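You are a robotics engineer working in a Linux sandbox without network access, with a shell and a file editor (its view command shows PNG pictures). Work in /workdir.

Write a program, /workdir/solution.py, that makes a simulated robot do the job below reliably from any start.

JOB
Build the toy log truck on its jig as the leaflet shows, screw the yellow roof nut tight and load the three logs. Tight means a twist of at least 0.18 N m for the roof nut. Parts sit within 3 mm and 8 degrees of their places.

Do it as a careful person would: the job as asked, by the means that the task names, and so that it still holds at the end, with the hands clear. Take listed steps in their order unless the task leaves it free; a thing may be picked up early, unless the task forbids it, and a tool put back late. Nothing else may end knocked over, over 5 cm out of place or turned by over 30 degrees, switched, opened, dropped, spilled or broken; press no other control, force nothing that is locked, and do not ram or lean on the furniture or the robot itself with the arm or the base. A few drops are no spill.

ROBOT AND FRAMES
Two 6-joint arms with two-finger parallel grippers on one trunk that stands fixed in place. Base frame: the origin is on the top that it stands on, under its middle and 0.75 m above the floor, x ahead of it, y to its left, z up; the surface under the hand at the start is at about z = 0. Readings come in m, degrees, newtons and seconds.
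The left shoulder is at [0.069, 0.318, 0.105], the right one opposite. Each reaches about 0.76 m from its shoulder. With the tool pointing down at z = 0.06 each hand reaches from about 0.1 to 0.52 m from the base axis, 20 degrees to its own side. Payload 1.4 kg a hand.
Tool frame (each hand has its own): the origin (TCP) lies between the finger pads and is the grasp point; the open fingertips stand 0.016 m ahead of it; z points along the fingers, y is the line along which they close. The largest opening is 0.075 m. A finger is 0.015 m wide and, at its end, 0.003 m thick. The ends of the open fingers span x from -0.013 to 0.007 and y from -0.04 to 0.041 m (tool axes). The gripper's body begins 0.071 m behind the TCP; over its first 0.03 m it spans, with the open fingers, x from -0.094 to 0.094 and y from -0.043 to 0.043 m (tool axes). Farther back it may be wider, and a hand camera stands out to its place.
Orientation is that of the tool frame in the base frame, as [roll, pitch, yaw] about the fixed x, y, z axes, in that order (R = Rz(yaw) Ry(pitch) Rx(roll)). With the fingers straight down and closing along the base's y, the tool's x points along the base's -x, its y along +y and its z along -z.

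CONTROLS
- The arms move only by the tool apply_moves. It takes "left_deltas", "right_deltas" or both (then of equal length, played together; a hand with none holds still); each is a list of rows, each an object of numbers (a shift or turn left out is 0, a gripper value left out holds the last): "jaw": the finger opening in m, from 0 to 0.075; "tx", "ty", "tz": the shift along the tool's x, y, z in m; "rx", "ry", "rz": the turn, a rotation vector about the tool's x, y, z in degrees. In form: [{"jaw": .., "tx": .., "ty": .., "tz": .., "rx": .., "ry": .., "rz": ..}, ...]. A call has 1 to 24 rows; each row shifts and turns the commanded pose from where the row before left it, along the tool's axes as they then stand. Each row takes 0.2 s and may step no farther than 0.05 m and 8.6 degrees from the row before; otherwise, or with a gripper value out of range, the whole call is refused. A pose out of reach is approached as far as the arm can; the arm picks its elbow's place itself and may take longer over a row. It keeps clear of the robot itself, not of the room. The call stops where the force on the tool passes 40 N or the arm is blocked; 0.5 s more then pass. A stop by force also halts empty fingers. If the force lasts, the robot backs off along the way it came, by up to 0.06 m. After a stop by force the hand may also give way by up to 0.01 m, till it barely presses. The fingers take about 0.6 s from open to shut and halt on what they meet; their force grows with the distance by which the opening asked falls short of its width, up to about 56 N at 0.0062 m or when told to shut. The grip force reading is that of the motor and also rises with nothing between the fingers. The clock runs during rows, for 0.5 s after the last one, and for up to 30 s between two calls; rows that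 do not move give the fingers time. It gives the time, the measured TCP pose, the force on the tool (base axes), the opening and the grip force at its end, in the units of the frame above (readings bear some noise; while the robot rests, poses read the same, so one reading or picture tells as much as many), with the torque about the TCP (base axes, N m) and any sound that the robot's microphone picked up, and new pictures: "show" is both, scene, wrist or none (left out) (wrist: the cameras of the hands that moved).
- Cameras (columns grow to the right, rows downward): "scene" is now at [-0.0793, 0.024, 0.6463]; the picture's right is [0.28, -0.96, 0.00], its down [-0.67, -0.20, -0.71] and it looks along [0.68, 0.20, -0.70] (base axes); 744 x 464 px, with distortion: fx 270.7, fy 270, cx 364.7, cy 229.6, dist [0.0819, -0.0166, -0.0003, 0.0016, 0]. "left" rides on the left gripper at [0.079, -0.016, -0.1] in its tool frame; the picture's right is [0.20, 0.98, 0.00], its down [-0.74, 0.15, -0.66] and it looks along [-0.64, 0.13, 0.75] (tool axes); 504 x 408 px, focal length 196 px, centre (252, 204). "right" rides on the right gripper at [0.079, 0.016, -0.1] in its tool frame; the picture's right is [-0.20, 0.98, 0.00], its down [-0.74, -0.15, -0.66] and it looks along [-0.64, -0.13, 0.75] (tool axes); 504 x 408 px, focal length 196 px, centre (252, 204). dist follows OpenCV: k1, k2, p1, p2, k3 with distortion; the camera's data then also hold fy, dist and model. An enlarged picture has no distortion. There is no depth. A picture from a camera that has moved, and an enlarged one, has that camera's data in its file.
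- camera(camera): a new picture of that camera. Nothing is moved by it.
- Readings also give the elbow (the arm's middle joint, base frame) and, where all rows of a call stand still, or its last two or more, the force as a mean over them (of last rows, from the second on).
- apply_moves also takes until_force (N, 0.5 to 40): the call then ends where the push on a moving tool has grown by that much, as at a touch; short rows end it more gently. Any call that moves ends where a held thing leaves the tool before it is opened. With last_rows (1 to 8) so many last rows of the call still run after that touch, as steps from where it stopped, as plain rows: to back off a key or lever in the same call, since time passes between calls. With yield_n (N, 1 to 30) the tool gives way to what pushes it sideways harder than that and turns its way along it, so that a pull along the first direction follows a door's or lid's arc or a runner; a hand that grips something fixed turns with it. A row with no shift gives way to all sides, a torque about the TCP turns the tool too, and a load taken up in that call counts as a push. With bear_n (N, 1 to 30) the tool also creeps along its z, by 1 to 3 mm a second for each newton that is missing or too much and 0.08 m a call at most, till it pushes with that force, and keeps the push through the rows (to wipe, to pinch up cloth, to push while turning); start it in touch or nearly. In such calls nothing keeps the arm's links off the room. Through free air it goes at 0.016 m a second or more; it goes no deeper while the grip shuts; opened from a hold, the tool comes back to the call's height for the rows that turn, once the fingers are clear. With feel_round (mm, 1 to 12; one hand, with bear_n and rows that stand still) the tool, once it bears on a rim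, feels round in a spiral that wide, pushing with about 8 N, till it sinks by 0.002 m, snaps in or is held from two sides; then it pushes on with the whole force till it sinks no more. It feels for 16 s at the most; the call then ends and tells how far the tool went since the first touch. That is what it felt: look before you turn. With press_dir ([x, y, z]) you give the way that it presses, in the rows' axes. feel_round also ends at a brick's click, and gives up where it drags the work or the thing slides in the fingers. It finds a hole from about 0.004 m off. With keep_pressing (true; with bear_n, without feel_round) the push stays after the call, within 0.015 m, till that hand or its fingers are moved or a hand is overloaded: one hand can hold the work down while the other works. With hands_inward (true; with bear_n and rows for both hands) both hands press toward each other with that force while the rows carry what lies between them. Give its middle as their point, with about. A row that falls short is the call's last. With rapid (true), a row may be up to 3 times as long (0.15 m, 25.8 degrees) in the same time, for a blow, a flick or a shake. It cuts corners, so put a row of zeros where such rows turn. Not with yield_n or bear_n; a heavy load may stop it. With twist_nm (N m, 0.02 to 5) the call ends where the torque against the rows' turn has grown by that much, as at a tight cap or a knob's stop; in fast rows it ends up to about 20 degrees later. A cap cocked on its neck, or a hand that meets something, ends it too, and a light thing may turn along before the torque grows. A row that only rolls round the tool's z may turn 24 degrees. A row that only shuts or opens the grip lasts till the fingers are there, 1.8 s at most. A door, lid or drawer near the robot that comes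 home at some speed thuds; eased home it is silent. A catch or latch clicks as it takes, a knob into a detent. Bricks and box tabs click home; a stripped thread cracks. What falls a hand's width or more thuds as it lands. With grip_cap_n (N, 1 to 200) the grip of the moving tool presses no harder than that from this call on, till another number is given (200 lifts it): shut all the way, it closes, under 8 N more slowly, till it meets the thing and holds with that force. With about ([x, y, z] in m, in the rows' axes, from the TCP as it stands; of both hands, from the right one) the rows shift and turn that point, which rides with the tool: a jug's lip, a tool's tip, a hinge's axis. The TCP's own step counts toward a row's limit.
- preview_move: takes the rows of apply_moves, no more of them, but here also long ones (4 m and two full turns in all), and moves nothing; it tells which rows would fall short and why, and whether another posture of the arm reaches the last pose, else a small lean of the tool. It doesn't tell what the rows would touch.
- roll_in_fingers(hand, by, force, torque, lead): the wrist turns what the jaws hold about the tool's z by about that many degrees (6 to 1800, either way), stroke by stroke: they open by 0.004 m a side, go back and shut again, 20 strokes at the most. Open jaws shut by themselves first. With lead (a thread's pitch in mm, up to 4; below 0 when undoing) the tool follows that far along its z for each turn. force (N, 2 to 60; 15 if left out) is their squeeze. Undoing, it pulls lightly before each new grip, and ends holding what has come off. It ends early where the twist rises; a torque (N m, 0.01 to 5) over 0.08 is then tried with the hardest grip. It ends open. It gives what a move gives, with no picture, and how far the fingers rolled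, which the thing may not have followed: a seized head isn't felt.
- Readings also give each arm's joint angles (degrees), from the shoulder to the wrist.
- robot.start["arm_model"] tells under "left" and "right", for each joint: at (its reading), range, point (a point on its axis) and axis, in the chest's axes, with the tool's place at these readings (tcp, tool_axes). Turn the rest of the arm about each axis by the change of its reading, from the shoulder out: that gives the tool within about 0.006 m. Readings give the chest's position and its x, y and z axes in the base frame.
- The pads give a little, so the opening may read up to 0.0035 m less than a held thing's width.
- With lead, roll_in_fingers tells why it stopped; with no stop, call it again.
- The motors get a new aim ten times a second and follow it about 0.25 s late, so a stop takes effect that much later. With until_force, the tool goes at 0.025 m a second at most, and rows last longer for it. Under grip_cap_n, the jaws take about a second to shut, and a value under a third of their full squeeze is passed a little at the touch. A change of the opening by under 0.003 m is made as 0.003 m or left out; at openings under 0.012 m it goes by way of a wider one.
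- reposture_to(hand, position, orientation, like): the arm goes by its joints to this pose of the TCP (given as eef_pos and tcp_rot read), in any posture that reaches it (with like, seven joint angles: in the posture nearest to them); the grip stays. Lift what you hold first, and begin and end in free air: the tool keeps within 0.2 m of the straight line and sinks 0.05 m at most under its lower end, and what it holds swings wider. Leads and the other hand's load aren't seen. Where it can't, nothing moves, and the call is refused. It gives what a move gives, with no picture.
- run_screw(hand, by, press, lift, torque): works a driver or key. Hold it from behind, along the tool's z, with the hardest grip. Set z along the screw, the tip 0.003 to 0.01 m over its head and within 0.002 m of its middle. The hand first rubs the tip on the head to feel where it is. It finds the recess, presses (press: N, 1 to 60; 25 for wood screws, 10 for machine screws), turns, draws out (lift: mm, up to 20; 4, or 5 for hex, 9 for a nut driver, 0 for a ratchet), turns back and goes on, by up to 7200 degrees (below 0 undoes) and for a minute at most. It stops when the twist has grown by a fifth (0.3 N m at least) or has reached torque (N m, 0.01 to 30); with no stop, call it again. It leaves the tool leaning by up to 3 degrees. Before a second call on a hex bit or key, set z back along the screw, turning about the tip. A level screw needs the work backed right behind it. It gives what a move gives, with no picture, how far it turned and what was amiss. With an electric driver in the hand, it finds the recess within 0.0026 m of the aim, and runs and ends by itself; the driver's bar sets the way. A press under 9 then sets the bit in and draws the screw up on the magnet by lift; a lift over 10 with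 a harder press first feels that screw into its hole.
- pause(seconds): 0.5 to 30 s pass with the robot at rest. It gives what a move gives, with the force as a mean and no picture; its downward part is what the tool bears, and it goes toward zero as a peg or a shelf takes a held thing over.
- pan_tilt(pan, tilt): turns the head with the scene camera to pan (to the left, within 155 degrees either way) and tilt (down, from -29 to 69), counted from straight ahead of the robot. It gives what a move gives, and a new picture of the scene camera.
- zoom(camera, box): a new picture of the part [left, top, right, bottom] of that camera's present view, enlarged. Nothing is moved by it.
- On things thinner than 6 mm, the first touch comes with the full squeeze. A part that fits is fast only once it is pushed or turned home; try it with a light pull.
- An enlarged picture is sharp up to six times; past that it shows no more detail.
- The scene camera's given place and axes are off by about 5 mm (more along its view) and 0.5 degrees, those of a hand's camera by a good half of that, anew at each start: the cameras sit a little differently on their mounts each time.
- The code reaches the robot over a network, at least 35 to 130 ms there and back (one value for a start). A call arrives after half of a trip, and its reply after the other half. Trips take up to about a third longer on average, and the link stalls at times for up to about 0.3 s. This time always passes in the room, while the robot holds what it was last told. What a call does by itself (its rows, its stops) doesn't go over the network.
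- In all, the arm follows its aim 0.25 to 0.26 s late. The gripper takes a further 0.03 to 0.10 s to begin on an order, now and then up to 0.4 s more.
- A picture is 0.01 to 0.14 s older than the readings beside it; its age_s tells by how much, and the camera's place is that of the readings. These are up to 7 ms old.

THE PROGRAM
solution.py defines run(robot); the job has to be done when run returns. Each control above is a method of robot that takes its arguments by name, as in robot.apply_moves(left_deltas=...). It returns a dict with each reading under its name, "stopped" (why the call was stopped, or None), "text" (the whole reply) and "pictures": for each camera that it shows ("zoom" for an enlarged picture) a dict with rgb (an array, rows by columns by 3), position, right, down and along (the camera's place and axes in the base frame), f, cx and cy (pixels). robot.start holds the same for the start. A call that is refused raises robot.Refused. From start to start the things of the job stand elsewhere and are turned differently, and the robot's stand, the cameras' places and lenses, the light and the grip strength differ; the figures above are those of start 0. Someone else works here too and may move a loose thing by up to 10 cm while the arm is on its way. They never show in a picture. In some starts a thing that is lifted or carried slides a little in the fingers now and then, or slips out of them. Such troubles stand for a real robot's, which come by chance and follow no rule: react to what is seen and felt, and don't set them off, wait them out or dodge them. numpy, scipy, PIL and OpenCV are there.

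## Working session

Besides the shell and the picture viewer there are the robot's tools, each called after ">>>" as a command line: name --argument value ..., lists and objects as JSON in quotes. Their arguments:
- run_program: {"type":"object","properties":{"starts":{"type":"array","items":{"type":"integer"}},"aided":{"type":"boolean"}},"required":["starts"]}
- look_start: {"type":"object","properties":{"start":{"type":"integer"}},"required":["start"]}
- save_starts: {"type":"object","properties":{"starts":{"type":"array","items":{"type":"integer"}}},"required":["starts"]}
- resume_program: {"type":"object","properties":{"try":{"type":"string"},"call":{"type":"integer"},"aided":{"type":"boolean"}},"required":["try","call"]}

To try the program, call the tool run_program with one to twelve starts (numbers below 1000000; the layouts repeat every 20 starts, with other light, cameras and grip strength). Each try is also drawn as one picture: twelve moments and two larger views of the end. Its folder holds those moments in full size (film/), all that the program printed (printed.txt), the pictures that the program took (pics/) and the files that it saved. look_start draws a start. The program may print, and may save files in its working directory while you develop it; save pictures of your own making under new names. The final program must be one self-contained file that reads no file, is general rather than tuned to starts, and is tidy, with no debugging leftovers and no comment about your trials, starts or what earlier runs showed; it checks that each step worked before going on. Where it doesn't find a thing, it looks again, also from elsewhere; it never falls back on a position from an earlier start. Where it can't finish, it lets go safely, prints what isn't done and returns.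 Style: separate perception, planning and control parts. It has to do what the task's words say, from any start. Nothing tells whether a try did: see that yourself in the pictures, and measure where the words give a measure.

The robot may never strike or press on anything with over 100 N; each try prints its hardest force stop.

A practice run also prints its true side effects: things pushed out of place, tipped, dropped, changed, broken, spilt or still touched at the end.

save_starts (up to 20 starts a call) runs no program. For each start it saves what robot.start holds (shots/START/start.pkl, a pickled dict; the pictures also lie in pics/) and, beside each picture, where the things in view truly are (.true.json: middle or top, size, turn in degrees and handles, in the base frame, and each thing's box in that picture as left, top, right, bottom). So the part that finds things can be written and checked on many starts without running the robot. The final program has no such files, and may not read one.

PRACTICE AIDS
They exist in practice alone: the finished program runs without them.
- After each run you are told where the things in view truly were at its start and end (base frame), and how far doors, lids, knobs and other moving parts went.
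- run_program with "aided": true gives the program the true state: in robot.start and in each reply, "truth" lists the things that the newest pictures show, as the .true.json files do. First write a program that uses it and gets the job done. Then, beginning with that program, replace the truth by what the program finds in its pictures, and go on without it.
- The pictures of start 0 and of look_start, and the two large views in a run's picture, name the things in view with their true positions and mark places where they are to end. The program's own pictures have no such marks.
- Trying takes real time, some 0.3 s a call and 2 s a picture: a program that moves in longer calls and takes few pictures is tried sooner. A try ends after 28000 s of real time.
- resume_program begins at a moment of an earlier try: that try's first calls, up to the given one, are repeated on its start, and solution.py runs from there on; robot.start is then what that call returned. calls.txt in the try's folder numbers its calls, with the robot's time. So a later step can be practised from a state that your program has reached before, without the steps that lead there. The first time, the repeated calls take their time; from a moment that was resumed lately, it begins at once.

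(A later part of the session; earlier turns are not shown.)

```bash
cd /workdir; cat src/k_job.py
```

```text
# ======================================================================================================
# Control: the job
# ======================================================================================================

KINDS = (CHASSIS, RACK, CAB, DECK, WHEELS, HOOD, ROOF, NUT, STACK, STAKE, LOG)
LOOKOUTS = ((75, 0.33), (-45, 0.38), (5, 0.34))
HOVER, ENTRY, PRESS = 3.0 * MM, 7 * MM, 4 * MM
NUDGED = spread((0.4, 0.4, 0.02), (0.02, 0.02, 0.2))
SEARCH = [np.zeros(3)] * 2 + [rotation(Z * step * 2.4) @ X * (1.2 + 0.2 * step) * MM for step in range(8)]


class Builder:
    def __init__(self, robot):
        self.bench = Bench(robot.start)
        self.belief, self.hand = self.bench.belief, self.bench.hand
        self.eyes, self.planner, self.arm = Eyes(robot, self.bench), Planner(self.bench), Arm(robot, self.bench)
        self.seated = {}

    # ---- Getting about and finding things ----

    def travel(self, pose):
        route = self.planner.route(pose)
        if route is None:
            raise Mishap("the hand has no free way")
        self.arm.follow(route)

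    def go_to_lookout(self, azimuth, reach, height=0.21, lean=20):
        place = self.bench.kinematics.base * (1, 1, 0) + rotation(Z * azimuth * DEG) @ (reach, 0, height)
        self.travel(frame(place, tool_axes(azimuth * DEG, lean * DEG)))

    def get_to_know_the_bench(self):
        eyes = self.eyes
        for lookout in LOOKOUTS:
            self.go_to_lookout(*lookout)
            if self.bench.one(MAT) is None:
                if not eyes.find_mat():
                    continue
                eyes.find_leaflet()
            eyes.survey(KINDS)
            eyes.look("left", landmarks=9)
        if self.bench.one(CHASSIS) is None:
            raise Mishap("the chassis is not to be seen")
        self.go_to_lookout(0, 0.25, 0.185, 10)
        eyes.look("left", landmarks=9)
        for opening in (0.025, 0.075):
            self.arm.jaw(opening)
            eyes.calibrate_mount()

    def find(self, kind):
        """A loose thing of a kind; it is searched for if none is known."""
        bench, eyes = self.bench, self.eyes
        for lookout in (None, *LOOKOUTS):
            if not bench.loose(kind):
                if lookout:
                    self.go_to_lookout(*lookout)
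                eyes.survey([kind])
            if not bench.loose(kind):
                eyes.adopt([eyes.picture("left")], "left", kind, 0.5)
        if not bench.loose(kind):
            raise Mishap(f"no loose {kind.name} is to be seen")
        return min(bench.loose(kind), key=lambda thing: np.linalg.norm(thing.middle() - bench.kinematics.base))

    # ---- Taking ----

    def watch_loose(self, thing, *framings):
        """Measures a loose thing from close by, and forgets it if it is gone."""
        fits = [self.eyes.look("left", points, [thing])[thing] for points in framings]
        if max(fit.support for fit in fits) < CONFIRMED:
            self.bench.things.remove(thing)
            raise Mishap(f"the {thing.kind.name} is no longer where it was")

    def take(self, thing, grasp):
        arm, hand = self.arm, self.hand
        planned, tool = thing.world(), thing.world() @ grasp.tool

        def above(height):
            return raised(thing.kind.twin(thing.world(), planned) @ grasp.tool, height)

        arm.jaw(grasp.opening(TAKING_ROOM))
        self.travel(raised(tool, LIFT))
        self.watch_loose(thing, None, thing.surroundings())
        length, angle = distance(above(0), tool)
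        if length > 10 * MM or angle > 10 * DEG:
            raise Mishap(f"the {thing.kind.name} lies otherwise than it seemed")
        arm.settle(above(LIFT), 2 * MM)
        for height, points in ((11 * MM, None), (0, thing.surroundings())):
            if arm.lower(above(height), 15 * MM, 5 * MM) > 5 * MM:
                raise Mishap(f"the fingers met something on their way to the {thing.kind.name}")
            self.watch_loose(thing, points)
        arm.settle(above(0), MM, 2)
        held = inverse(hand.pose) @ thing.kind.twin(thing.world(), planned)
        arm.jaw(0)
        if not self.grips(grasp):
            raise Mishap(f"the fingers did not close on the {thing.kind.name}")
        point = transform(held, grasp.point)
        square_up = rotation_between(held[:3, :3] @ grasp.tool[:3, 1], Y)
        held = frame(point * (1, 0, 1), square_up) @ frame(-point) @ held
        lever = carry(held[:3, 3] - point)
        self.belief.reset(thing, held, hand, lever @ spread((0.6, 0.3, 0.6), (0.6, 1.2, 0.6)) @ lever.T)
        thing.supports = {}
        arm.follow([raised(hand.pose, LIFT / 2), raised(hand.pose, LIFT)])
        self.watch_held(thing, grasp)

    def grips(self, grasp):
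        return -4.5 * MM < self.bench.opening - grasp.width < 2.5 * MM

    def watch_held(self, thing, grasp, base=None, spot=None):
        """Measures the held thing, and with it the part that it goes onto."""
        if not self.grips(grasp):
            raise Mishap(f"the {thing.kind.name} slipped out of the fingers")
        watched = [thing] if base is None else [base, thing]
        self.eyes.look("left", None, watched)
        if spot is not None:
            self.eyes.look("left", corners(spot, 0.022), watched, 2)
            self.eyes.look("scene", corners(spot, 0.05), watched, 3)

    # ---- Leaving ----

    def hand_over(self, thing, seat, transfer, height):
        """The hand pose that has the held thing at a height above its seat."""
        goal = thing.kind.twin(self.bench.seat_pose(seat), transfer.hand @ thing.pose)
        return raised(goal, height) @ inverse(thing.pose)

    def off_seat(self, thing, seat):
        """The step from a seat to where a thing's middle is, in the seat's base's axes."""
        twin = thing.kind.twin(self.bench.seat_pose(seat), thing.world())
        step = difference(thing.world() @ frame(thing.shape.middle), twin @ frame(thing.shape.middle))
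        return (step.reshape(2, 3) @ self.bench.one(seat.base).world()[:3, :3]).ravel()

    def watch_seat(self, thing, seat, transfer, height):
        self.belief.loosen(self.bench.one(CHASSIS), NUDGED)
        self.belief.shake(self.hand, 0.12 * DEG)
        spot = self.bench.seat_pose(seat)[:3, 3] + Z * (height + 8 * MM)
        self.watch_held(thing, transfer.grasp, self.bench.one(seat.base), spot)

    def line_up(self, thing, seat, transfer, height, offset):
        for _ in range(4):
            self.arm.settle(shifted(self.hand_over(thing, seat, transfer, height), offset))
            self.watch_seat(thing, seat, transfer, height)
            miss = difference(shifted(self.hand_over(thing, seat, transfer, height), offset), self.hand.pose)
            if np.linalg.norm(miss[:2]) < MM and np.linalg.norm(miss[3:]) < DEG:
                break

    def pass_gate(self, thing, seat, transfer, gate):
        """Lines the thing up just above a height where it must enter, and feels it in."""
        for offset in SEARCH:
            self.line_up(thing, seat, transfer, gate + HOVER, offset)
            inside = shifted(self.hand_over(thing, seat, transfer, gate - ENTRY), offset)
            if self.arm.lower(inside, 5 * MM, ENTRY) > 1.5 * MM:
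                self.arm.push(inside, 8 * MM)
            self.watch_seat(thing, seat, transfer, gate - ENTRY)
            miss = self.off_seat(thing, seat)
            if miss[2] < gate - 4.5 * MM and np.linalg.norm(miss[3:]) < 4 * DEG:
                return
            self.arm.follow([raised(self.hand.pose, gate + HOVER - miss[2])])
        raise Mishap(f"the {seat.name} does not go in")

    def slide_down(self, thing, seat, transfer, height):
        """Lowers a thing that has entered, looking now and then."""
        for _ in range(8):
            remaining = self.off_seat(thing, seat)[2] - height
            if remaining < 3 * MM:
                return
            stage = height + max(remaining - 25 * MM, 0)
            self.arm.lower(self.hand_over(thing, seat, transfer, stage), 13 * MM, 8 * MM)
            self.watch_seat(thing, seat, transfer, stage)
        raise Mishap(f"the {seat.name} sticks on its way down")

    def let_go(self, thing, grasp, parent, covariance):
        pose = thing.world() if parent is None else inverse(parent.world()) @ thing.world()
        self.arm.ease(self.hand.pose)
        self.arm.jaw(grasp.opening(LEAVING_ROOM))
        self.belief.reset(thing, pose, parent, covariance)
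        thing.supports = {}

    def back_off(self, height):
        self.arm.follow(self.planner.way_up(height))

    def put_on_seat(self, thing, seat, transfer):
        gates = [gate * MM for gate in seat.gates]
        self.travel(self.hand_over(thing, seat, transfer, gates[0] + 10 * MM))
        self.watch_seat(thing, seat, transfer, gates[0] + 10 * MM)
        if seat.screwed:
            return self.screw_on(thing, seat, transfer)
        for gate in gates:
            if gate < gates[0]:
                self.slide_down(thing, seat, transfer, gate + HOVER + 2 * MM)
            self.pass_gate(thing, seat, transfer, gate)
        self.slide_down(thing, seat, transfer, seat.drop * MM + 8 * MM)
        self.arm.lower(self.hand_over(thing, seat, transfer, seat.drop * MM or -PRESS), 8 * MM, 2 * PRESS)
        self.let_go(thing, transfer.grasp, self.bench.one(CHASSIS), spread(1, 1))
        self.back_off(35 * MM)

    def put_on_mat(self, thing, transfer):
        def above(height):
            return raised(thing.kind.twin(transfer.destination, transfer.hand @ thing.pose), height) @ inverse(thing.pose)

        self.travel(above(LIFT))
        self.watch_held(thing, transfer.grasp)
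        self.arm.lower(above(10 * MM), 10 * MM, 4 * MM)
        self.watch_held(thing, transfer.grasp)
        self.arm.lower(above(-1.5 * MM), 3 * MM, 2 * MM)
        self.let_go(thing, transfer.grasp, None, spread(1, 1))
        self.back_off(LIFT)
        self.bench.things.remove(thing)

    def screw_on(self, thing, seat, transfer):
        arm, gate, grasp = self.arm, seat.gates[0] * MM, transfer.grasp
        self.line_up(thing, seat, transfer, gate + HOVER, np.zeros(3))
        arm.lower(self.hand_over(thing, seat, transfer, gate - 6 * MM), 4 * MM, 6 * MM)
        self.watch_seat(thing, seat, transfer, gate)
        angle = 0.0
        for number in range(30):
            point, pose = self.bench.seat_pose(seat)[:3, 3], self.hand_over(thing, seat, transfer, self.off_seat(thing, seat)[2])
            last, first = self.planner.stroke(pose, point)
            say('stroke', last / DEG, first / DEG)
            if number:
                arm.ease(self.hand.pose)
                arm.jaw(grasp.opening(3.5 * MM))
                arm.follow(self.planner.turned_about(pose, point, np.linspace(angle, first, 30)[1:]))
                arm.jaw(0)
                angle = first
            angles = np.linspace(angle, last, 40)[1:]
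            arm.follow(raised(self.planner.turned_about(pose, point, angles), -3 * MM), free=False, twist_nm=0.15)
            say('M', arm.reply['left_moment'], arm.reply['stopped'], arm.reply['text'][:200] if arm.reply['stopped'] else '')
            angle = last
            self.belief.loosen(thing, spread(0.5, 0.5))
            self.watch_seat(thing, seat, transfer, gate)
            if arm.reply['stopped']:
                raise SystemExit
        raise SystemExit

    def check_seat(self, thing, seat):
        """Whether a thing that was let go sits in its place; if so it is taken to be level there."""
        chassis = self.bench.one(CHASSIS)
        nominal = inverse(chassis.world()) @ thing.kind.twin(self.bench.seat_pose(seat), thing.world())
        self.belief.loosen(chassis, NUDGED)
        self.belief.reset(thing, nominal, chassis, spread(1.2, 1.2))
        views = (("left", None), ("left", thing.surroundings()), ("scene", thing.surroundings()))
        support = max(self.eyes.look(camera, points, [thing])[thing].support for camera, points in views)
        miss = self.off_seat(thing, seat)
        if support < CONFIRMED or np.linalg.norm(miss[:3]) > 2.8 * MM or np.linalg.norm(miss[3:]) > 6 * DEG:
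            return False
        step = difference(thing.pose, nominal) * (1, 1, 0, 0, 0, 1)
        self.belief.reset(thing, nudged(nominal, step), chassis, spread((0.4, 0.4, 0.2), (0.2, 0.2, 0.4)))
        return True

    # ---- The steps ----

    def install(self, seat):
        thing = self.find(seat.kind)
        transfer = self.planner.transfer(thing, seat)
        if transfer is None:
            raise Mishap(f"the {seat.name} cannot be gripped where it lies")
        self.take(thing, transfer.grasp)
        if not transfer.direct:
            return self.put_on_mat(thing, transfer)
        self.put_on_seat(thing, seat, transfer)
        if not self.check_seat(thing, seat):
            raise Mishap(f"the {seat.name} does not sit in its place")
        self.seated[seat] = thing

    def build(self, steps):
        self.get_to_know_the_bench()
        for seat in steps:
            for _ in range(4):
                if seat not in self.seated:
                    self.install(seat)


def run(robot):
    Builder(robot).build(leaflet_steps())
```

```bash
cd /workdir; cat src/a_geometry.py src/b_shapes.py
```

```text
"""Builds the toy log truck on its jig.

Perception fits measured models of the parts to the edges in the pictures, planning picks grasps and
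paths with the arm's own model, and control closes the loop with the hand camera and the sense of touch.
"""
import itertools
from dataclasses import dataclass, field
from functools import cached_property, lru_cache

import cv2
import numpy as np
from numpy.lib.stride_tricks import sliding_window_view
from scipy.linalg import block_diag
from scipy.spatial import ConvexHull
from scipy.spatial.transform import Rotation

MM = 0.001
DEG = np.pi / 180
X, Y, Z = np.eye(3)


# ======================================================================================================
# Geometry: poses are 4 x 4 matrices, in metres and radians
# ======================================================================================================

def unit(vector):
    return vector / np.maximum(np.linalg.norm(vector, axis=-1, keepdims=True), 1e-12)


def cross(a, b):
    return np.array([a[1] * b[2] - a[2] * b[1], a[2] * b[0] - a[0] * b[2], a[0] * b[1] - a[1] * b[0]])


def skew(v):
    return np.array([[0, -v[2], v[1]], [v[2], 0, -v[0]], [-v[1], v[0], 0]])


def rotation(vector):
    return cv2.Rodrigues(np.asarray(vector, float))[0]


def rotation_vector(matrix):
    return Rotation.from_matrix(matrix[:3, :3]).as_rotvec()


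def rotation_between(a, b):
    """The shortest turn that takes direction a to direction b."""
    axis = np.cross(a, b)
    return rotation(unit(axis) * np.arctan2(np.linalg.norm(axis), a @ b))


def angle_between(a, b):
    return np.arctan2(np.linalg.norm(np.cross(a, b)), a @ b)


def frame(position=(0, 0, 0), axes=np.eye(3)):
    pose = np.eye(4)
    pose[:3, :3], pose[:3, 3] = axes, position
    return pose


def turn(axis, angle):
    return frame(axes=rotation(np.asarray(axis) * angle))


def inverse(pose):
    return frame(-pose[:3, :3].T @ pose[:3, 3], pose[:3, :3].T)


def transform(pose, points):
    return np.asarray(points) @ pose[:3, :3].T + pose[:3, 3]


def shifted(pose, shift):
    return frame(pose[:3, 3] + shift, pose[:3, :3])


def nudged(pose, step):
    """The pose shifted by step[:3] and turned about its own origin by step[3:], both in the outer axes."""
    return frame(pose[:3, 3] + step[:3], rotation(step[3:]) @ pose[:3, :3])


def difference(goal, pose):
    """The step for which nudged(pose, step) is the goal."""
    return np.r_[goal[:3, 3] - pose[:3, 3], rotation_vector(goal[:3, :3] @ pose[:3, :3].T)]


def distance(goal, pose):
    """How far apart two poses are: (metres, radians)."""
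    step = difference(goal, pose)
    return np.linalg.norm(step[:3]), np.linalg.norm(step[3:])


def carry(lever):
    """Turns a step about one point into the same step about the point that lies `lever` farther."""
    matrix = np.eye(6)
    matrix[:3, 3:] = -skew(lever)
    return matrix


def spread(millimetres, degrees):
    """The covariance of a step with these standard deviations, each one number or three."""
    return np.diag(np.r_[np.broadcast_to(millimetres, 3) * MM, np.broadcast_to(degrees, 3) * DEG] ** 2)


def raised(poses, height):
    """A pose, or a stack of poses, shifted straight up."""
    poses = poses.copy()
    poses[..., 2, 3] += height
    return poses


def corners(middle, half_size):
    return np.asarray(middle) + np.array(list(itertools.product((-1, 1), repeat=3))) * half_size


def heading(pose):
    return np.arctan2(pose[1, 0], pose[0, 0])


# ======================================================================================================
# Shapes: convex solids and flat markings, given in millimetres
# ======================================================================================================

# Each paint's range in log brightness, log red over green and log green over blue, with the mat at MAT_COLOUR.
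MAT_COLOUR = np.array([100.0, 118.0, 130.0])
PAINTS = {
    "mat": ((4.5, 5.0), (-0.17, -0.13), (-0.11, -0.07)),
    "wood": ((4.2, 6.0), (-0.04, 0.08), (0.01, 0.17)),
    "pine": ((4.2, 5.7), (0.03, 0.13), (0.12, 0.26)),
    "log": ((4.1, 5.4), (0.09, 0.21), (0.19, 0.37)),
    "brown": ((3.4, 4.7), (0.08, 0.24), (0.04, 0.22)),
    "orange": ((3.6, 5.2), (0.22, 0.45), (0.09, 0.34)),
    "red": ((3.5, 5.0), (0.45, 0.95), (0.10, 0.45)),
    "yellow": ((3.8, 5.5), (0.13, 0.36), (0.50, 1.40)),
    "green": ((3.2, 5.2), (-0.80, -0.25), (0.04, 0.34)),
    "black": ((2.0, 4.3), (-0.07, 0.04), (-0.07, 0.05)),
    "steel": ((3.6, 6.0), (-0.07, 0.08), (-0.07, 0.08)),
    "white": ((4.9, 6.0), (-0.06, 0.04), (-0.05, 0.08)),
}


@dataclass
class Solid:
    points: np.ndarray
    planes: np.ndarray
    paint: str

    def __post_init__(self):
        self.middle = (self.points.min(0) + self.points.max(0)) / 2
        self.radius = np.linalg.norm(self.points - self.middle, axis=1).max()


class Shape:
    """A rigid model: its solids hide and collide, its edges are what a camera can measure."""

    def __init__(self):
        self.solids = []
        self.points = np.zeros((0, 3))
        self.pairs = np.zeros((0, 2), int)
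        self.normals = np.zeros((0, 2, 3))
        self.rounded = np.zeros(0, bool)
        self.paints = np.zeros(0, int)

    def _add_edges(self, points, pairs, normals, rounded, paint):
        self.pairs = np.vstack([self.pairs, np.asarray(pairs, int).reshape(-1, 2) + len(self.points)])
        self.points = np.vstack([self.points, points])
        self.normals = np.vstack([self.normals, np.reshape(normals, (-1, 2, 3))])
        self.rounded = np.r_[self.rounded, rounded].astype(bool)
        self.paints = np.r_[self.paints, np.full(len(pairs), list(PAINTS).index(paint))]

    def solid(self, points, paint, crease=25, edges=True):
        """Adds a convex solid. Edges flatter than `crease` degrees show only as outlines."""
        points = np.asarray(points, float) * MM
        hull = ConvexHull(points)
        normals = hull.equations[:, :3]
        face = np.repeat(np.arange(len(normals)), 3)
        other = hull.neighbors.ravel()
        pairs = hull.simplices[:, [[1, 2], [0, 2], [0, 1]]].reshape(-1, 2)
        cosine = np.sum(normals[face] * normals[other], 1)
        keep = (other > face) & (cosine < np.cos(DEG)) & edges
        self._add_edges(points, pairs[keep], np.stack([normals[face], normals[other]], 1)[keep],
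                        cosine[keep] > np.cos(crease * DEG), paint)
        planes = hull.equations[np.unique(hull.equations.round(5) + 0.0, axis=0, return_index=True)[1]]
        self.solids.append(Solid(points, planes, paint))
        return self

    def marking(self, points, normal, paint):
        """Adds the closed rim of a hole or of a painted patch; `paint` is what surrounds it."""
        index = np.arange(len(points))
        self._add_edges(np.asarray(points, float) * MM, np.c_[index, np.roll(index, 1)],
                        np.tile(normal, (len(points), 2, 1)), np.zeros(len(points)), paint)
        return self

    def keep_edges(self, keep):
        self.pairs, self.normals = self.pairs[keep], self.normals[keep]
        self.rounded, self.paints = self.rounded[keep], self.paints[keep]

    def include(self, other, pose):
        """Adds all of another shape at a pose."""
        self.pairs = np.vstack([self.pairs, other.pairs + len(self.points)])
        self.points = np.vstack([self.points, transform(pose, other.points)])
        self.normals = np.vstack([self.normals, other.normals @ pose[:3, :3].T])
        self.rounded = np.r_[self.rounded, other.rounded]
        self.paints = np.r_[self.paints, other.paints]
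        for solid in other.solids:
            self.solids.append(Solid(transform(pose, solid.points), solid.planes @ inverse(pose), solid.paint))
        return self

    @cached_property
    def middle(self):
        return (self.points.min(0) + self.points.max(0)) / 2

    @cached_property
    def radius(self):
        return np.linalg.norm(self.points - self.middle, axis=1).max()

    @cached_property
    def probes(self):
        """Points some 3 mm apart on all edges and one inside each solid, for testing contact with other shapes."""
        start, end = self.points[self.pairs[:, 0]], self.points[self.pairs[:, 1]]
        counts = np.ceil(np.linalg.norm(end - start, axis=1) / (3 * MM)).astype(int) + 1
        points = np.vstack([np.linspace(a, b, count) for a, b, count in zip(start, end, counts)])
        outermost = np.argsort(-np.linalg.norm(points - self.middle, axis=1))
        cells = np.round(points[outermost] / (2.5 * MM))
        kept = outermost[np.unique(cells, axis=0, return_index=True)[1]]
        return np.vstack([points[kept], *(solid.middle for solid in self.solids)])

    def hides(self, points, eye):
        """Which points this shape hides from the eye, all in the shape's frame."""
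        hidden = np.zeros(len(points), bool)
        rays = eye - points
        lengths = np.sum(rays ** 2, 1)

        def pass_near(body):
            along = np.clip(np.sum((body.middle - points) * rays, 1) / lengths, 0, 1)
            return np.linalg.norm(points + along[:, None] * rays - body.middle, axis=1) < body.radius

        for solid in self.solids if pass_near(self).any() else ():
            near = np.flatnonzero(pass_near(solid) & ~hidden)
            if len(near):
                height = points[near] @ solid.planes[:, :3].T + solid.planes[:, 3] + 0.25 * MM
                rate = rays[near] @ solid.planes[:, :3].T
                crossing = -height / np.where(np.abs(rate) < 1e-12, 1e-12, rate)
                enter = np.where(rate < -1e-12, crossing, 0).max(1).clip(0)
                leave = np.where(rate >= -1e-12, crossing, 1).min(1).clip(max=1)
                hidden[near] = enter < leave
        return hidden

    def clearance(self, points, limit):
        """A lower bound of the points' least distance from the shape, up to a limit; below zero inside it."""
        for solid in self.solids:
            near = points[np.sum((points - solid.middle) ** 2, 1) < (solid.radius + max(limit, 0)) ** 2]
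            if len(near):
                limit = min(limit, (near @ solid.planes[:, :3].T + solid.planes[:, 3]).max(1).min())
        return limit


def gap(shape, pose, bodies, limit=0.02):
    """The room between a shape and the nearest of some (shape, pose), up to a limit; below zero where they overlap."""
    middle = transform(pose, shape.middle)
    for other, other_pose in bodies:
        if np.linalg.norm(transform(other_pose, other.middle) - middle) < shape.radius + other.radius + limit:
            change = inverse(other_pose) @ pose
            limit = other.clearance(transform(change, shape.probes), limit)
            limit = shape.clearance(transform(inverse(change), other.probes), limit)
    return limit


def rectangle(x, y, z):
    return [(x[0], y[0], z), (x[1], y[0], z), (x[1], y[1], z), (x[0], y[1], z)]


def square(half, z, x=0.0):
    return rectangle((x - half, x + half), (-half, half), z)


def circle(radius, z, x=0.0, y=0.0, corners=32):
    angles = np.arange(corners) * 2 * np.pi / corners
    return [(x + radius * np.cos(a), y + radius * np.sin(a), z) for a in angles]


def block(x, y, z, bevel=0.0):
    """A box whose top edges may be bevelled."""
    points = rectangle(x, y, z[0]) + rectangle(x, y, z[1] - bevel)
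    if bevel:
        points += rectangle((x[0] + bevel, x[1] - bevel), (y[0] + bevel, y[1] - bevel), z[1])
    return points


def turned(profile, x=0.0, y=0.0, corners=32):
    """A body of revolution about z, from its (radius, z) profile."""
    return [point for radius, z in profile for point in circle(radius, z, x, y, corners)]


def quarter_turn(points, quarters):
    return np.asarray(points) @ rotation(Z * quarters * np.pi / 2).T
```

```bash
cd /workdir; cat src/d_parts.py
```

```text
# ======================================================================================================
# The kit: each part's x points to the truck's front and its z up; round parts lie along their z
# ======================================================================================================

MAT_SIZE, MAT_TOP, JIG_HEIGHT, RACK_TOP = (350.0, 920.0), 11.0, 14.0, 12.0
GROOVES = (-93.0, -33.0, 92.0)
POST_X, POST_TOP, PEG_X, PEG_TOP = 42.0, 109.0, 112.0, 48.0
CHASSIS_TOP, AXLE_HEIGHT = 18.0, 11.0
DECK_X, DECK_TOP, LOAD_X = 1.0, 16.0, -63.0
STAKE_HOLES = [(x, y) for x in (-21.0, -105.0) for y in (22.8, -22.8)]
HOOD_SOCKET_X, HOOD_HOLE_X, HOOD_TOP = 12.0, -7.8, 28.4
CAB_SHOULDER, BOSS_TOP, ROOF_TOP, STACK_PEG = 52.0, 64.1, 15.0, 12.0
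HOLE, UNDERCUT = 4.3, 1.7


def mat_shape():
    x, y = np.outer(MAT_SIZE, (-0.5, 0.5))
    return Shape().solid(block(x, y, (0, MAT_TOP)), "mat", edges=False).marking(rectangle(x, y, MAT_TOP), Z, "mat")


def leaflet_shape():
    sheet = [(x, y, z) for x, z in ((0, 0), (151, 262), (190, 0)) for y in (-210, 210)]
    return Shape().solid(sheet, "white", edges=False).marking([sheet[i] for i in (0, 1, 3, 2)], (-0.87, 0, 0.5), "white")


def rack_shape():
    return Shape().solid(block((-125, 125), (-11, 11), (0, RACK_TOP)), "pine")


def jig_shape():
    """The blocks round the chassis, in the chassis's frame."""
    shape, heights = Shape(), (-JIG_HEIGHT, 11)
    for way in (-1, 1):
        shape.solid(block((7, 52), (30 * way, 38 * way), heights), "pine")
        shape.solid(block((126 * way, 134 * way), (-21, 21), heights), "pine")
    return shape


def chassis_shape():
    shape, sides = Shape(), (-28, 28)
    ends = [-124] + [x + side * 4.33 for x in GROOVES for side in (-1, 1)] + [124]
    for span in zip(ends[::2], ends[1::2]):
        shape.solid(block(span, sides, (0, CHASSIS_TOP), 2), "brown")
    shape.solid(block((-123, 123), sides, (0, 7)), "brown", edges=False)
    for x in GROOVES:
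        shape.marking(rectangle((x - 4.33, x + 4.33), sides, 7), Z, "brown")
    shape.solid(turned([(3.9, CHASSIS_TOP), (3.9, POST_TOP - 1.2), (2.7, POST_TOP)], POST_X), "steel")
    return shape.solid(block((PEG_X - 6, PEG_X + 6), (-6, 6), (CHASSIS_TOP, PEG_TOP), 1.6), "brown")


def deck_shape():
    shape = Shape().solid(block((-129, 129), (-30, 30), (UNDERCUT, DECK_TOP)), "wood")
    shape.marking(square(6.35, DECK_TOP, PEG_X - DECK_X), Z, "wood")
    for x, y in STAKE_HOLES + [(POST_X - DECK_X, 0)]:
        shape.marking(circle(HOLE, DECK_TOP, x, y), Z, "wood")
    return shape


def hood_shape():
    side = [(-29.1, 23, UNDERCUT), (29.1, 23, UNDERCUT), (29.1, 23, 20.2), (25.9, 23, 24.5), (-29.1, 23, 24.5),
            (-29.1, 19.6, HOOD_TOP), (22.9, 19.6, HOOD_TOP)]
    shape = Shape().solid([(x, way * y, z) for x, y, z in side for way in (-1, 1)], "green")
    shape.marking(circle(HOLE, HOOD_TOP, HOOD_HOLE_X), Z, "green")
    front = [circle(3.5, 0, y, 12.5, 16) for y in (-16.6, 16.6)] + [rectangle((-11.1, 11.1), (4.5, 19.2), 0)]
    for patch in front:
        shape.marking([(29.3, y, z) for y, z, _ in patch], X, "green")
    return shape


def cab_shape():
    shape = Shape().solid(block((-27, 27), (-27, 27), (2, CAB_SHOULDER)), "green")
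    shape.solid(block((-8.9, 8.9), (-8.9, 8.9), (CAB_SHOULDER, BOSS_TOP), 1.7), "wood")
    shape.marking(circle(HOLE, BOSS_TOP), Z, "wood")
    window = [(27.2, y, z) for y, z, _ in rectangle((-19.2, 19.2), (27.9, 46.4), 0)]
    for quarters in range(4):
        shape.marking(quarter_turn(window, quarters), quarter_turn(X, quarters), "green")
    return shape


def roof_shape():
    shape = Shape().solid(block((-28.8, 28.8), (-28.8, 28.8), (UNDERCUT, ROOF_TOP), 1.4), "orange")
    return shape.marking(square(9.35, ROOF_TOP), Z, "orange")


def nut_shape():
    shape = Shape().solid(turned([(14.5, 0), (14.5, 17.8), (11, 20.4), (5.5, 22)]), "yellow", crease=60)
    return shape.marking(circle(6.3, 0), -Z, "yellow")


def stack_shape():
    shape = Shape().solid(turned([(2.3, 0), (3.9, 2), (3.9, STACK_PEG)]), "black")
    shape.solid(turned([(7, STACK_PEG), (7, 34)]), "black")
    return shape.solid(turned([(7, 34), (9.5, 40), (9.5, 44)]), "black")


def stake_shape():
    return Shape().solid(turned([(2.5, 0), (3.95, 2.3), (3.95, 53.7), (2.5, 56)]), "red")


def log_shape():
    return Shape().solid(turned([(8, -62), (9, -61), (9, 61), (8, 62)]), "log")


def wheels_shape():
    shape = Shape().solid(turned([(3.95, -31.1), (3.95, 31.1)]), "wood")
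    for way in (-1, 1):
        tyre = [(20.6, 31.1 * way), (23.9, 34.1 * way), (23.9, 43.1 * way), (20.6, 46.1 * way)]
        shape.solid(turned(tyre, corners=48), "black").marking(circle(13.1, 46.3 * way), way * Z, "black")
    return shape


@dataclass(eq=False)
class Rest:
    """A way to lie on a level surface; it looks the same again after a turn by `period` degrees.

    Let go while it leans by up to `forgives` degrees, the thing still falls into this rest.
    """
    axes: np.ndarray
    height: float
    period: float = 360
    forgives: float = 0
    rarity: float = 0.0

    def pose(self, x, y, level, yaw):
        return frame((x, y, level + self.height * MM), rotation(Z * yaw) @ self.axes)


@dataclass(eq=False)
class Grip:
    """Where the pads can close: a point in millimetres, the direction of closing, and the width there.

    The fingers may come from any side, unless `along` gives their direction.
    """
    point: tuple
    closing: np.ndarray
    width: float
    cost: float = 0.0
    along: np.ndarray = None


@dataclass(eq=False)
class Kind:
    """A sort of thing. It is spotted by its main paint, which covers the solids `spotted`."""
    name: str
    shape: Shape
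    paint: str
    rests: list
    grips: list = field(default_factory=list)
    count: int = 1
    symmetries: list = field(default_factory=lambda: [np.eye(4)])
    spotted: slice = field(default_factory=lambda: slice(None))

    def __post_init__(self):
        for rest in self.rests[1:]:
            rest.rarity = 0.08

    def twin(self, pose, like):
        """Of the poses in which the thing looks as it does at `pose`, the one turned most like another."""
        twin = max((pose @ symmetry for symmetry in self.symmetries), key=lambda twin: np.sum((twin * like)[:3, :3]))
        if len(self.symmetries) >= ROUND:
            twin[:3, :3] = rotation_between(like[:3, 2], twin[:3, 2]) @ like[:3, :3]
        return twin


def spins(count, flip_height=None):
    """Turns about z, and if asked the same again end over end."""
    turns = [turn(Z, 2 * np.pi * step / count) for step in range(count)]
    if flip_height is not None:
        turns += [spin @ frame((0, 0, 2 * flip_height * MM), FLIPPED) for spin in turns]
    return turns


ROUND = 36
UPRIGHT, FLIPPED = np.eye(3), rotation(X * np.pi)
ON_SIDE = {way: rotation(axis * np.pi / 2) for way, axis in {"+y": -X, "-y": X, "+x": Y, "-x": -Y}.items()}

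TABLE = Shape().solid(block((-100, 800), (-600, 1100), (-20, 0)), "wood")
MAT = Kind("mat", mat_shape(), "mat", [Rest(UPRIGHT, 0, 180)])
LEAFLET = Kind("leaflet", leaflet_shape(), "white", [Rest(UPRIGHT, -MAT_TOP)])
RACK = Kind("stake rack", rack_shape(), "pine", [Rest(UPRIGHT, 0, 180)], symmetries=spins(2))
CHASSIS = Kind("chassis", chassis_shape(), "brown", [Rest(UPRIGHT, JIG_HEIGHT)], spotted=slice(4))
JIG = Kind("jig", jig_shape(), "pine", [])
WHEELS = Kind("wheel set", wheels_shape(), "black", [Rest(ON_SIDE["+x"], 24, 180, 30), Rest(UPRIGHT, 46, 0)],
              [Grip((15, 0, 38.6), Z, 15, along=-X), Grip((0, 0, 38.6), Y, 47.8, 1.5)], 3, spins(ROUND, 0), slice(1, 2))
DECK = Kind("deck", deck_shape(), "wood", [Rest(UPRIGHT, 0)],
            [Grip((x, 0, 9), Y, 60, abs(x) / 20) for x in (0, 5, 10, 16)])
HOOD = Kind("hood", hood_shape(), "green",
            [Rest(UPRIGHT, 0, 360, 30), *(Rest(ON_SIDE[side], 23 if "y" in side else 29) for side in ON_SIDE)],
            [Grip((0, 0, 15), Y, 46), Grip((0, 0, 13), X, 58.2, 0.3)])
CAB = Kind("cab", cab_shape(), "green", [Rest(UPRIGHT, 0, 90, 30), Rest(ON_SIDE["+x"], 27)],
           [Grip((0, 0, 42), Y, 54), Grip((0, 0, 32), Y, 54, 0.2)], 1, spins(4), slice(1))
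ROOF = Kind("roof", roof_shape(), "orange", [Rest(UPRIGHT, 0, 90, 30)],
            [Grip((x, 0, 10.5), Y, 57.6, x / 20) for x in (0, 10, 19)], 1, spins(4))
NUT = Kind("roof nut", nut_shape(), "yellow", [Rest(UPRIGHT, 0, 0, 30), Rest(ON_SIDE["+x"], 14.5)],
           [Grip((0, 0, 10), Y, 29)], 1, spins(ROUND))
STACK = Kind("exhaust stack", stack_shape(), "black",
             [Rest(UPRIGHT, 0, 0), Rest(rotation(Y * 83 * DEG), 4, 360, 30), Rest(FLIPPED, 44, 0)],
             [Grip((0, 0, 42), Y, 19), Grip((0, 0, 25), Y, 14)], 1, spins(ROUND))
STAKE = Kind("stake", stake_shape(), "red", [Rest(UPRIGHT, 0, 0), Rest(ON_SIDE["+x"], 4, 180)],
             [Grip((0, 0, 46), Y, 7.9), Grip((0, 0, 36), Y, 7.9, 0.3)], 4, spins(ROUND, 28))
LOG = Kind("log", log_shape(), "log", [Rest(ON_SIDE["+x"], 9, 180)],
           [Grip((0, 0, z), Y, 18, z / 20) for z in (0, 10, 20)], 3, spins(ROUND, 0))


@dataclass(eq=False)
class Seat:
    """A part's place on the truck, as a pose in the frame of the part `base`.

    On its way down the part must be in line at the heights `gates`, and it is let go at the height `drop`.
    """
    name: str
    kind: Kind
    base: Kind
    place: tuple
    gates: tuple
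    axes: np.ndarray = field(default_factory=lambda: UPRIGHT)
    drop: float = 0.0
    screwed: bool = False

    @property
    def pose(self):
        return frame(np.multiply(self.place, MM), self.axes)


def leaflet_steps():
    """The seats in the leaflet's order; the chassis already lies in the jig."""
    deck_top = CHASSIS_TOP + DECK_TOP
    roof_top = deck_top + CAB_SHOULDER + ROOF_TOP
    return [
        *(Seat(f"{which} wheel set", WHEELS, CHASSIS, (x, 0, AXLE_HEIGHT), (11,), ON_SIDE["+y"])
          for which, x in zip(("rear", "middle", "front"), GROOVES)),
        Seat("deck", DECK, CHASSIS, (DECK_X, 0, CHASSIS_TOP), (POST_TOP - CHASSIS_TOP, PEG_TOP - CHASSIS_TOP)),
        Seat("hood", HOOD, CHASSIS, (PEG_X - HOOD_SOCKET_X, 0, deck_top), (PEG_TOP - deck_top,)),
        Seat("cab", CAB, CHASSIS, (POST_X, 0, deck_top), (POST_TOP - deck_top, HOOD_TOP)),
        Seat("roof", ROOF, CAB, (0, 0, CAB_SHOULDER), (BOSS_TOP - CAB_SHOULDER,)),
        Seat("roof nut", NUT, CHASSIS, (POST_X, 0, roof_top), (POST_TOP - roof_top,), screwed=True),
        Seat("exhaust stack", STACK, HOOD, (HOOD_HOLE_X, 0, HOOD_TOP - STACK_PEG), (STACK_PEG,)),
        *(Seat(f"stake {number}", STAKE, DECK, (x, y, 0), (DECK_TOP,)) for number, (x, y) in enumerate(STAKE_HOLES, 1)),
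        *(Seat(f"log {number}", LOG, DECK, (LOAD_X, y, DECK_TOP + z), (49 - z,), ON_SIDE["+x"], drop)
          for number, (y, z, drop) in enumerate(((9.2, 9, 0), (-9.2, 9, 14), (0, 24.5, 3)), 1)),
    ]


def finger_points(opening, way, rings):
    """Corners of a finger's cross-sections, each (z, least x, most x, inner y, outer y)."""
    return [(x, way * (y + opening / MM / 2), z) for z, x0, x1, y0, y1 in rings for x in (x0, x1) for y in (y0, y1)]


FINGER = ((13.5, -2.7, 7.8, -0.4, 3.0), (-4.0, -20.5, 7.8, 0.45, 4.6), (-40.0, -50.6, 7.8, 2.2, 18.9))
FINGER_ENVELOPE = ((16, -7, 8, 0, 3.2), (-6, -28, 8, 0.5, 5.6), (-30, -50, 8, 1.6, 16), (-50, -68, 8, 2.5, 25),
                   (-78, -94, 10, 2.5, 25))


def finger_shape(opening):
    """The fingers' outline as the hand camera sees it, in the tool frame."""
    shape = Shape()
    for way, first in itertools.product((-1, 1), range(len(FINGER) - 1)):
        shape.solid(finger_points(opening, way, FINGER[first:first + 2]), "black", crease=180)
    heights = shape.points[shape.pairs, 2]
    shape.keep_edges((np.ptp(heights, axis=1) > 0) | (heights[:, 0] > 0))
    return shape


@lru_cache(maxsize=None)
def hand_shape(opening, with_camera=True):
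    """The room that the whole hand takes, in the tool frame."""
    shape = Shape()
    for way, first in itertools.product((-1, 1), range(len(FINGER_ENVELOPE) - 1)):
        shape.solid(finger_points(opening, way, FINGER_ENVELOPE[first:first + 2]), "black")
    shape.solid(block((-94, 10), (-46, 46), (-92, -65)), "black")
    shape.solid(turned([(32, -92), (32, -200)], -44.5, corners=8), "black")
    if with_camera:
        shape.solid(block((-20, 70), (-21, 0), (-122, -96)), "black")
        shape.solid(block((64, 98), (-30, -2), (-120, -84)), "black")
    return shape
```

```bash
cd /workdir; cat src/g_belief.py src/h_eyes.py
```

```text
# ======================================================================================================
# Perception: one Kalman filter over the cameras, the arm's errors and the poses of all things
# ======================================================================================================

class Node:
    """An uncertain pose in its parent's frame, or in the base frame if it has no parent."""

    def __init__(self, pose, parent=None):
        self.pose, self.parent, self.span = pose, parent, None

    def world(self):
        return self.pose if self.parent is None else self.parent.world() @ self.pose

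    def twists(self):
        """What each of the node's unknowns does to its pose, as a step about the base's origin."""
        axes = np.eye(3) if self.parent is None else self.parent.world()[:3, :3]
        return carry(-self.world()[:3, 3]) @ block_diag(axes, axes)

    def correct(self, step):
        self.pose = nudged(self.pose, step)


class Thing(Node):
    def __init__(self, kind, pose, parent=None):
        super().__init__(pose, parent)
        self.kind, self.shape = kind, kind.shape
        self.missed, self.supports = 0, {}

    def middle(self):
        return transform(self.world(), self.shape.middle)

    def surroundings(self):
        return transform(self.world(), corners(self.shape.middle, np.ptp(self.shape.points, axis=0) / 2 + 8 * MM))


class Hand(Node):
    """The true tool pose. Each joint is off its reading by a fixed offset, by sag and by some wandering play."""
    OFFSET, SAG, PLAY = np.full(6, 2.0 * DEG), np.full(6, 4 * DEG), np.array([0.35, 0.3, 0.3, 0.4, 0.4, 0.4]) * DEG

    def __init__(self, kinematics, reading):
        super().__init__(reading)
        self.kinematics, self.joints, self.errors = kinematics, kinematics.inverse(reading), np.zeros(18)

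    def effect(self, joints):
        points, axes = self.kinematics.screws(joints)
        weight = transform(self.kinematics.forward(joints), (-0.03, 0, -0.1))
        return np.hstack([np.eye(6), np.diag(np.sum(axes * np.cross(weight - points, -Z), 1)), np.eye(6)])

    def true_joints(self):
        return self.joints + self.effect(self.joints) @ self.errors

    def twists(self):
        points, axes = self.kinematics.screws(self.true_joints())
        return np.vstack([np.cross(points, axes).T, axes.T]) @ self.effect(self.joints)

    def correct(self, step):
        self.errors += step
        self.pose = self.kinematics.forward(self.true_joints())

    def joints_for(self, poses):
        """What the joints must read for the tool to truly be at a pose, or at a stack of poses."""
        joints = self.kinematics.inverse(poses)
        return joints - self.effect(joints if joints.ndim == 1 and np.isfinite(joints).all() else self.joints) @ self.errors


class Belief:
    def __init__(self):
        self.nodes, self.covariance = [], np.zeros((0, 0))

    def add(self, node, covariance):
        node.span = slice(len(self.covariance), len(self.covariance) + len(covariance))
        self.nodes.append(node)
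        self.covariance = block_diag(self.covariance, covariance)
        return node

    def reset(self, node, pose, parent, covariance):
        node.pose, node.parent = pose, parent
        self.covariance[node.span, :] = self.covariance[:, node.span] = 0
        self.covariance[node.span, node.span] = covariance

    def loosen(self, node, covariance):
        self.covariance[node.span, node.span] += covariance

    def shake(self, hand, angle):
        """Allows for the joints' giving way under a load."""
        play = slice(hand.span.stop - 6, hand.span.stop)
        self.covariance[play, play] += np.eye(6) * angle ** 2

    def move_hand(self, hand, reading):
        """Takes a new reading; the farther the joints went, the less of their play is still known."""
        joints = hand.kinematics.inverse(reading)
        moved = np.abs(joints - hand.joints)
        kept = np.exp(-moved / (6 * DEG) - moved.sum() / (60 * DEG) - 0.005)
        play = slice(hand.span.stop - 6, hand.span.stop)
        self.covariance[play, :] *= kept[:, None]
        self.covariance[:, play] *= kept
        self.covariance[play, play] += np.diag(hand.PLAY ** 2 * (1 - kept ** 2))
        hand.joints = joints
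        hand.correct(np.r_[np.zeros(12), (kept - 1) * hand.errors[12:]])

    def rates(self, node, viewer):
        """How the unknowns move a node as it is seen from another."""
        rates = np.zeros((6, len(self.covariance)))
        for sign, link in ((1, node), (-1, viewer)):
            while link is not None:
                rates[:, link.span] += sign * link.twists()
                link = link.parent
        return carry(node.world()[:3, 3]) @ rates

    def expect(self, node, viewer):
        rates = self.rates(node, viewer)
        return Fit(node.world(), rates @ self.covariance @ rates.T + spread(0.01, 0.01))

    def absorb(self, node, viewer, fit):
        """Takes in a fit that was made with expect(node, viewer) as its prior."""
        rates, prior = self.rates(node, viewer), self.expect(node, viewer)
        gain = self.covariance @ rates.T @ np.linalg.inv(prior.spread)
        viewpoint = viewer.world()
        for _ in range(2):
            step = gain @ difference(fit.pose, viewpoint @ inverse(viewer.world()) @ node.world())
            for other in self.nodes:
                other.correct(step[other.span])
        self.covariance -= gain @ (prior.spread - fit.spread) @ gain.T
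        self.covariance = (self.covariance + self.covariance.T) / 2


def tool_reading(reply, side="left"):
    return frame(reply[f"{side}_eef_pos"], Rotation.from_euler("xyz", reply[f"{side}_tcp_rot"], degrees=True).as_matrix())


def camera_reading(picture):
    axes = np.column_stack([picture["right"], picture["down"], picture["along"]])
    return frame(picture["position"], Rotation.from_matrix(axes).as_matrix())


class Bench:
    """All that is known: the working hand, the cameras, and the things found so far."""

    def __init__(self, start):
        chest = frame(start["chest position"], np.transpose(start["chest axes"]))
        self.kinematics = Kinematics(start["arm_model"]["left"], chest)
        self.limbs = self.kinematics.limbs()
        self.idle_hand = hand_shape(0.075), tool_reading(start, "right")
        self.mount = inverse(tool_reading(start)) @ camera_reading(start["pictures"]["left"])
        self.belief = Belief()
        self.hand = self.belief.add(Hand(self.kinematics, tool_reading(start)),
                                    np.diag(np.r_[Hand.OFFSET, Hand.SAG, Hand.PLAY] ** 2))
        self.cameras = {"left": self.belief.add(Node(self.mount, self.hand), spread(3, 0.35)),
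                        "scene": self.belief.add(Node(camera_reading(start["pictures"]["scene"])), spread(5, 0.5))}
        self.opening = start["left_width"]
        self.things = []

    def add(self, kind, pose, covariance, parent=None):
        self.things.append(self.belief.add(Thing(kind, pose, parent), covariance))
        return self.things[-1]

    def all(self, kind):
        return [thing for thing in self.things if thing.kind is kind]

    def one(self, kind):
        return next(iter(self.all(kind)), None)

    def loose(self, kind):
        return [thing for thing in self.all(kind) if thing.parent is None]

    def held(self):
        return next((thing for thing in self.things if thing.parent is self.hand), None)

    def bodies(self, *without):
        return [(thing.shape, thing.world()) for thing in self.things if thing not in without]

    def obstacles(self, without):
        return self.bodies(without, self.one(MAT)) + [self.idle_hand]

    def ground(self):
        return [(TABLE, np.eye(4))] + [(mat.shape, mat.pose) for mat in self.all(MAT)]

    def own_limbs(self, hand_pose):
        """The working arm's foot and upper arm, with the hand at a pose."""
        links = self.kinematics.links(np.nan_to_num(self.kinematics.inverse(hand_pose)))
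        return [(shape, links[index]) for shape, index in self.limbs[:2]]

    def seat_pose(self, seat):
        return self.one(seat.base).world() @ seat.pose

    def robot_screens(self, camera):
        """The robot's own parts that can come into a camera's view."""
        screens = [(hand_shape(round(self.opening, 3), camera == "scene"), self.hand.pose)]
        if camera == "scene":
            links = self.kinematics.links(self.hand.true_joints())
            screens += [(shape, links[index]) for shape, index in self.limbs]
        return screens

    def level(self, point):
        """The height of the mat or the table under a point."""
        local = transform(inverse(self.one(MAT).pose), point)
        return MAT_TOP * MM if np.all(np.abs(local[:2]) < np.array(MAT_SIZE) * MM / 2) else 0.0


# ======================================================================================================
# Perception: taking pictures and keeping the bench up to date with them
# ======================================================================================================

CONFIRMED = 0.42
SLIPPED = spread((4, 0.6, 4), (1.5, 7, 1.5))
PUSHED = spread((4, 4, 2), (1.5, 1.5, 4))


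class Eyes:
    def __init__(self, robot, bench):
        self.robot, self.bench, self.belief = robot, bench, bench.belief
        self.lenses = {camera: robot.start["pictures"][camera] for camera in bench.cameras}
        self.mat_colours = {}

    def zoom_box(self, camera, points):
        """The part of the camera's whole picture that holds the points."""
        lens = self.lenses[camera]
        size = np.array(lens["rgb"].shape[1::-1])
        if points is None:
            return [0, 0, *size.tolist()]
        local = transform(inverse(self.bench.cameras[camera].world()), points)
        local[:, 2] = np.maximum(local[:, 2], 0.6 * np.linalg.norm(local[:, :2], axis=1))
        matrix = np.array([[lens["f"], 0, lens["cx"]], [0, lens.get("fy", lens["f"]), lens["cy"]], [0, 0, 1]])
        pixels = cv2.projectPoints(local, np.zeros(3), np.zeros(3), matrix, np.float64(lens.get("dist", np.zeros(5))))[0]
        low, high = np.clip(pixels.min((0, 1)), 0, size), np.clip(pixels.max((0, 1)), 0, size)
        half = size / 2 * np.clip(((high - low) / size).max(), 1 / 6 if camera == "scene" else 1 / 3.5, 1)
        middle = np.clip((low + high) / 2, half, size - half)
        return [int(value) for value in np.r_[middle - half, middle + half]]

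    def picture(self, camera, points=None):
        """A new view in balanced colours, enlarged to the points if any are given."""
        bench = self.bench
        picture = self.robot.zoom(camera=camera, box=self.zoom_box(camera, points))["pictures"]["zoom"]
        if camera == "left":
            self.belief.move_hand(bench.hand, camera_reading(picture) @ inverse(bench.mount))
        view, mat = View.of(picture, bench.cameras[camera].world()), bench.one(MAT)
        colour = mat and mat_colour(view, mat.pose, self.screens(camera, mat))
        if colour is not None:
            self.mat_colours[camera] = colour
        return view.balanced(self.mat_colours.get(camera, MAT_COLOUR))

    def screens(self, camera, thing=None):
        return self.bench.bodies(thing, self.bench.one(MAT)) + self.bench.robot_screens(camera)

    def aim_head(self, point):
        scene = self.bench.cameras["scene"]
        sight = point - scene.pose[:3, 3]
        tilt = np.clip(np.arctan2(-sight[2], np.hypot(*sight[:2])) / DEG, -29, 69)
        picture = self.robot.pan_tilt(pan=float(np.arctan2(sight[1], sight[0]) / DEG), tilt=float(tilt))["pictures"]["scene"]
        pose = camera_reading(picture) @ inverse(camera_reading(self.lenses["scene"])) @ scene.pose
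        self.lenses["scene"] = picture
        self.belief.reset(scene, pose, None, spread(5, 0.5))

    def sight(self, view, camera, thing, doubt=None):
        """Measures a thing in a view. With `doubt` it may also have jumped by about that much."""
        viewer, screens = self.bench.cameras[camera], self.screens(camera, thing)
        view.pose = viewer.world()
        fit = align(view, thing.shape, self.belief.expect(thing, viewer), screens)
        if doubt is not None and fit.count and fit.support < 0.9 * thing.supports.get(camera, 1):
            before = self.belief.covariance.copy()
            self.belief.loosen(thing, doubt)
            second = align(view, thing.shape, self.belief.expect(thing, viewer), screens)
            if second.count > 20 and second.support > max(fit.support + 0.08, CONFIRMED):
                fit = second
            else:
                self.belief.covariance = before
        if fit.support > CONFIRMED:
            self.belief.absorb(thing, viewer, fit)
            thing.missed, thing.supports[camera] = 0, fit.support
        elif fit.count > 40 and fit.support < 0.25:
            thing.missed += 1
        view.pose = viewer.world()
        return fit

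    def look(self, camera, points=None, watched=(), landmarks=5):
        """Takes a picture and measures the watched things and the most prominent others: their fits."""
        view = self.picture(camera, points)
        return self.study(view, camera, watched, landmarks)

    def study(self, view, camera, watched=(), landmarks=5):
        prominence = {}
        for thing in self.bench.things:
            if thing.kind not in (JIG, LEAFLET) and not thing.missed:
                pixels, depths = view.project(transform(thing.world(), thing.shape.probes[::4]))
                prominence[thing] = np.sum((view.contains(pixels) & (depths > 0)) / depths ** 2) / (1 + 9 * (thing.kind is MAT))
        others = sorted((thing for thing in prominence if prominence[thing] and thing not in watched), key=prominence.get)
        fits = {}
        for thing in sorted([*others[::-1][:landmarks], *watched], key=lambda thing: -prominence.get(thing, 0)):
            doubt = {None: PUSHED, self.bench.hand: SLIPPED}.get(thing.parent) if thing in watched else None
            fits[thing] = self.sight(view, camera, thing, doubt)
        return fits

    def calibrate_mount(self):
        """Finds where the hand camera sits from the outline of the empty fingers."""
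        bench, camera = self.bench, self.bench.cameras["left"]
        shape = finger_shape(bench.opening)
        view = self.picture("left", transform(bench.hand.pose, shape.points))
        fit = align(view, shape, self.belief.expect(bench.hand, camera), ())
        if fit.support > CONFIRMED:
            self.belief.absorb(bench.hand, camera, fit)
        return fit.support > CONFIRMED

    def find_mat(self):
        """Finds the mat and turns the head to it."""
        for _ in range(2):
            found = find_mat(self.picture("scene"))
            if found is None:
                return False
            self.aim_head(found[0][:3, 3])
        self.mat_colours["scene"] = found[1]
        self.bench.add(MAT, found[0], spread((8, 8, 0.1), (0.02, 0.02, 1.5)))
        self.look("scene")
        return True

    def find_leaflet(self):
        """Looks for the leaflet behind the mat."""
        view, mat = self.picture("scene"), self.bench.one(MAT)
        places = [mat.pose @ frame((MAT_SIZE[0] * MM / 2 + 0.03, y, 0)) for y in np.arange(-0.4, 0.45, 0.1)]
        priors = [Fit(pose, spread((20, 35, 0.3), (0.2, 0.2, 2))) for pose in places]
        best = max((align(view, LEAFLET.shape, prior, self.screens("scene")) for prior in priors), key=lambda fit: fit.support)
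        if best.support > CONFIRMED:
            self.bench.add(LEAFLET, best.pose, spread(3, 0.5))

    def candidates(self, view, camera, kind):
        """(score, fit) for each place in a view where a thing of this kind may lie."""
        bench, screens = self.bench, self.screens(camera)
        rim = Shape().solid(block(*np.outer(np.add(MAT_SIZE, 40), (-0.5, 0.5)), (0, 40)), "mat")
        zone = view.silhouette(rim.solids, bench.one(MAT).pose) | (camera == "left" or kind.paint not in ("wood", "pine"))
        found = []
        for rest in kind.rests:
            for fit in detect(view, kind, rest, bench.level, zone, screens):
                whole = view.contains(view.project(transform(fit.pose, kind.shape.points))[0]).mean()
                painted = paint_cover(view, kind, fit.pose)
                found.append((fit.support * whole * min(painted / 0.6, 1) * fit.count / (fit.count + 3) - rest.rarity, fit))
        return found

    def is_free(self, kind, pose):
        """Whether a thing at this pose would lie neither in another nor in the place of one of its kind."""
        others = [thing for thing in self.bench.things if thing.kind is not MAT and (kind, thing.kind) != (STAKE, RACK)]
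        middle = transform(pose, kind.shape.middle)
        return (gap(kind.shape, pose, [(thing.shape, thing.world()) for thing in others]) > -3 * MM
                and all(np.linalg.norm(thing.middle() - middle) > 7 * MM for thing in others if thing.kind is kind))

    def adopt(self, views, camera, kind, least_score):
        """Adds the best-looking things of a kind to the bench, as far as some are missing."""
        bench = self.bench
        found = [(*candidate, view) for view in views for candidate in self.candidates(view, camera, kind)]
        for score, fit, view in sorted(found, key=lambda item: -item[0]):
            if score > least_score and len(bench.all(kind)) < kind.count and self.is_free(kind, fit.pose):
                thing = bench.add(kind, fit.pose, RESTING)
                if kind is CHASSIS:
                    bench.add(JIG, np.eye(4), spread(1, 0.5), thing)
                self.sight(view, camera, thing)

    def survey(self, kinds, least_score=0.5):
        """Searches the mat and its surroundings, through the scene camera, for missing things of these kinds."""
        mat = self.bench.one(MAT)
        views = [self.picture("scene", transform(mat.pose, corners((0, y, 0.02), (0.23, 0.2, 0.02))))
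                 for y in np.linspace(-0.33, 0.33, 4)]
        for view in views:
            self.study(view, "scene")
        for kind in kinds:
            for view in views:
                view.pose = self.bench.cameras["scene"].world()
            if len(self.bench.all(kind)) < kind.count:
                self.adopt(views, "scene", kind, least_score)
```

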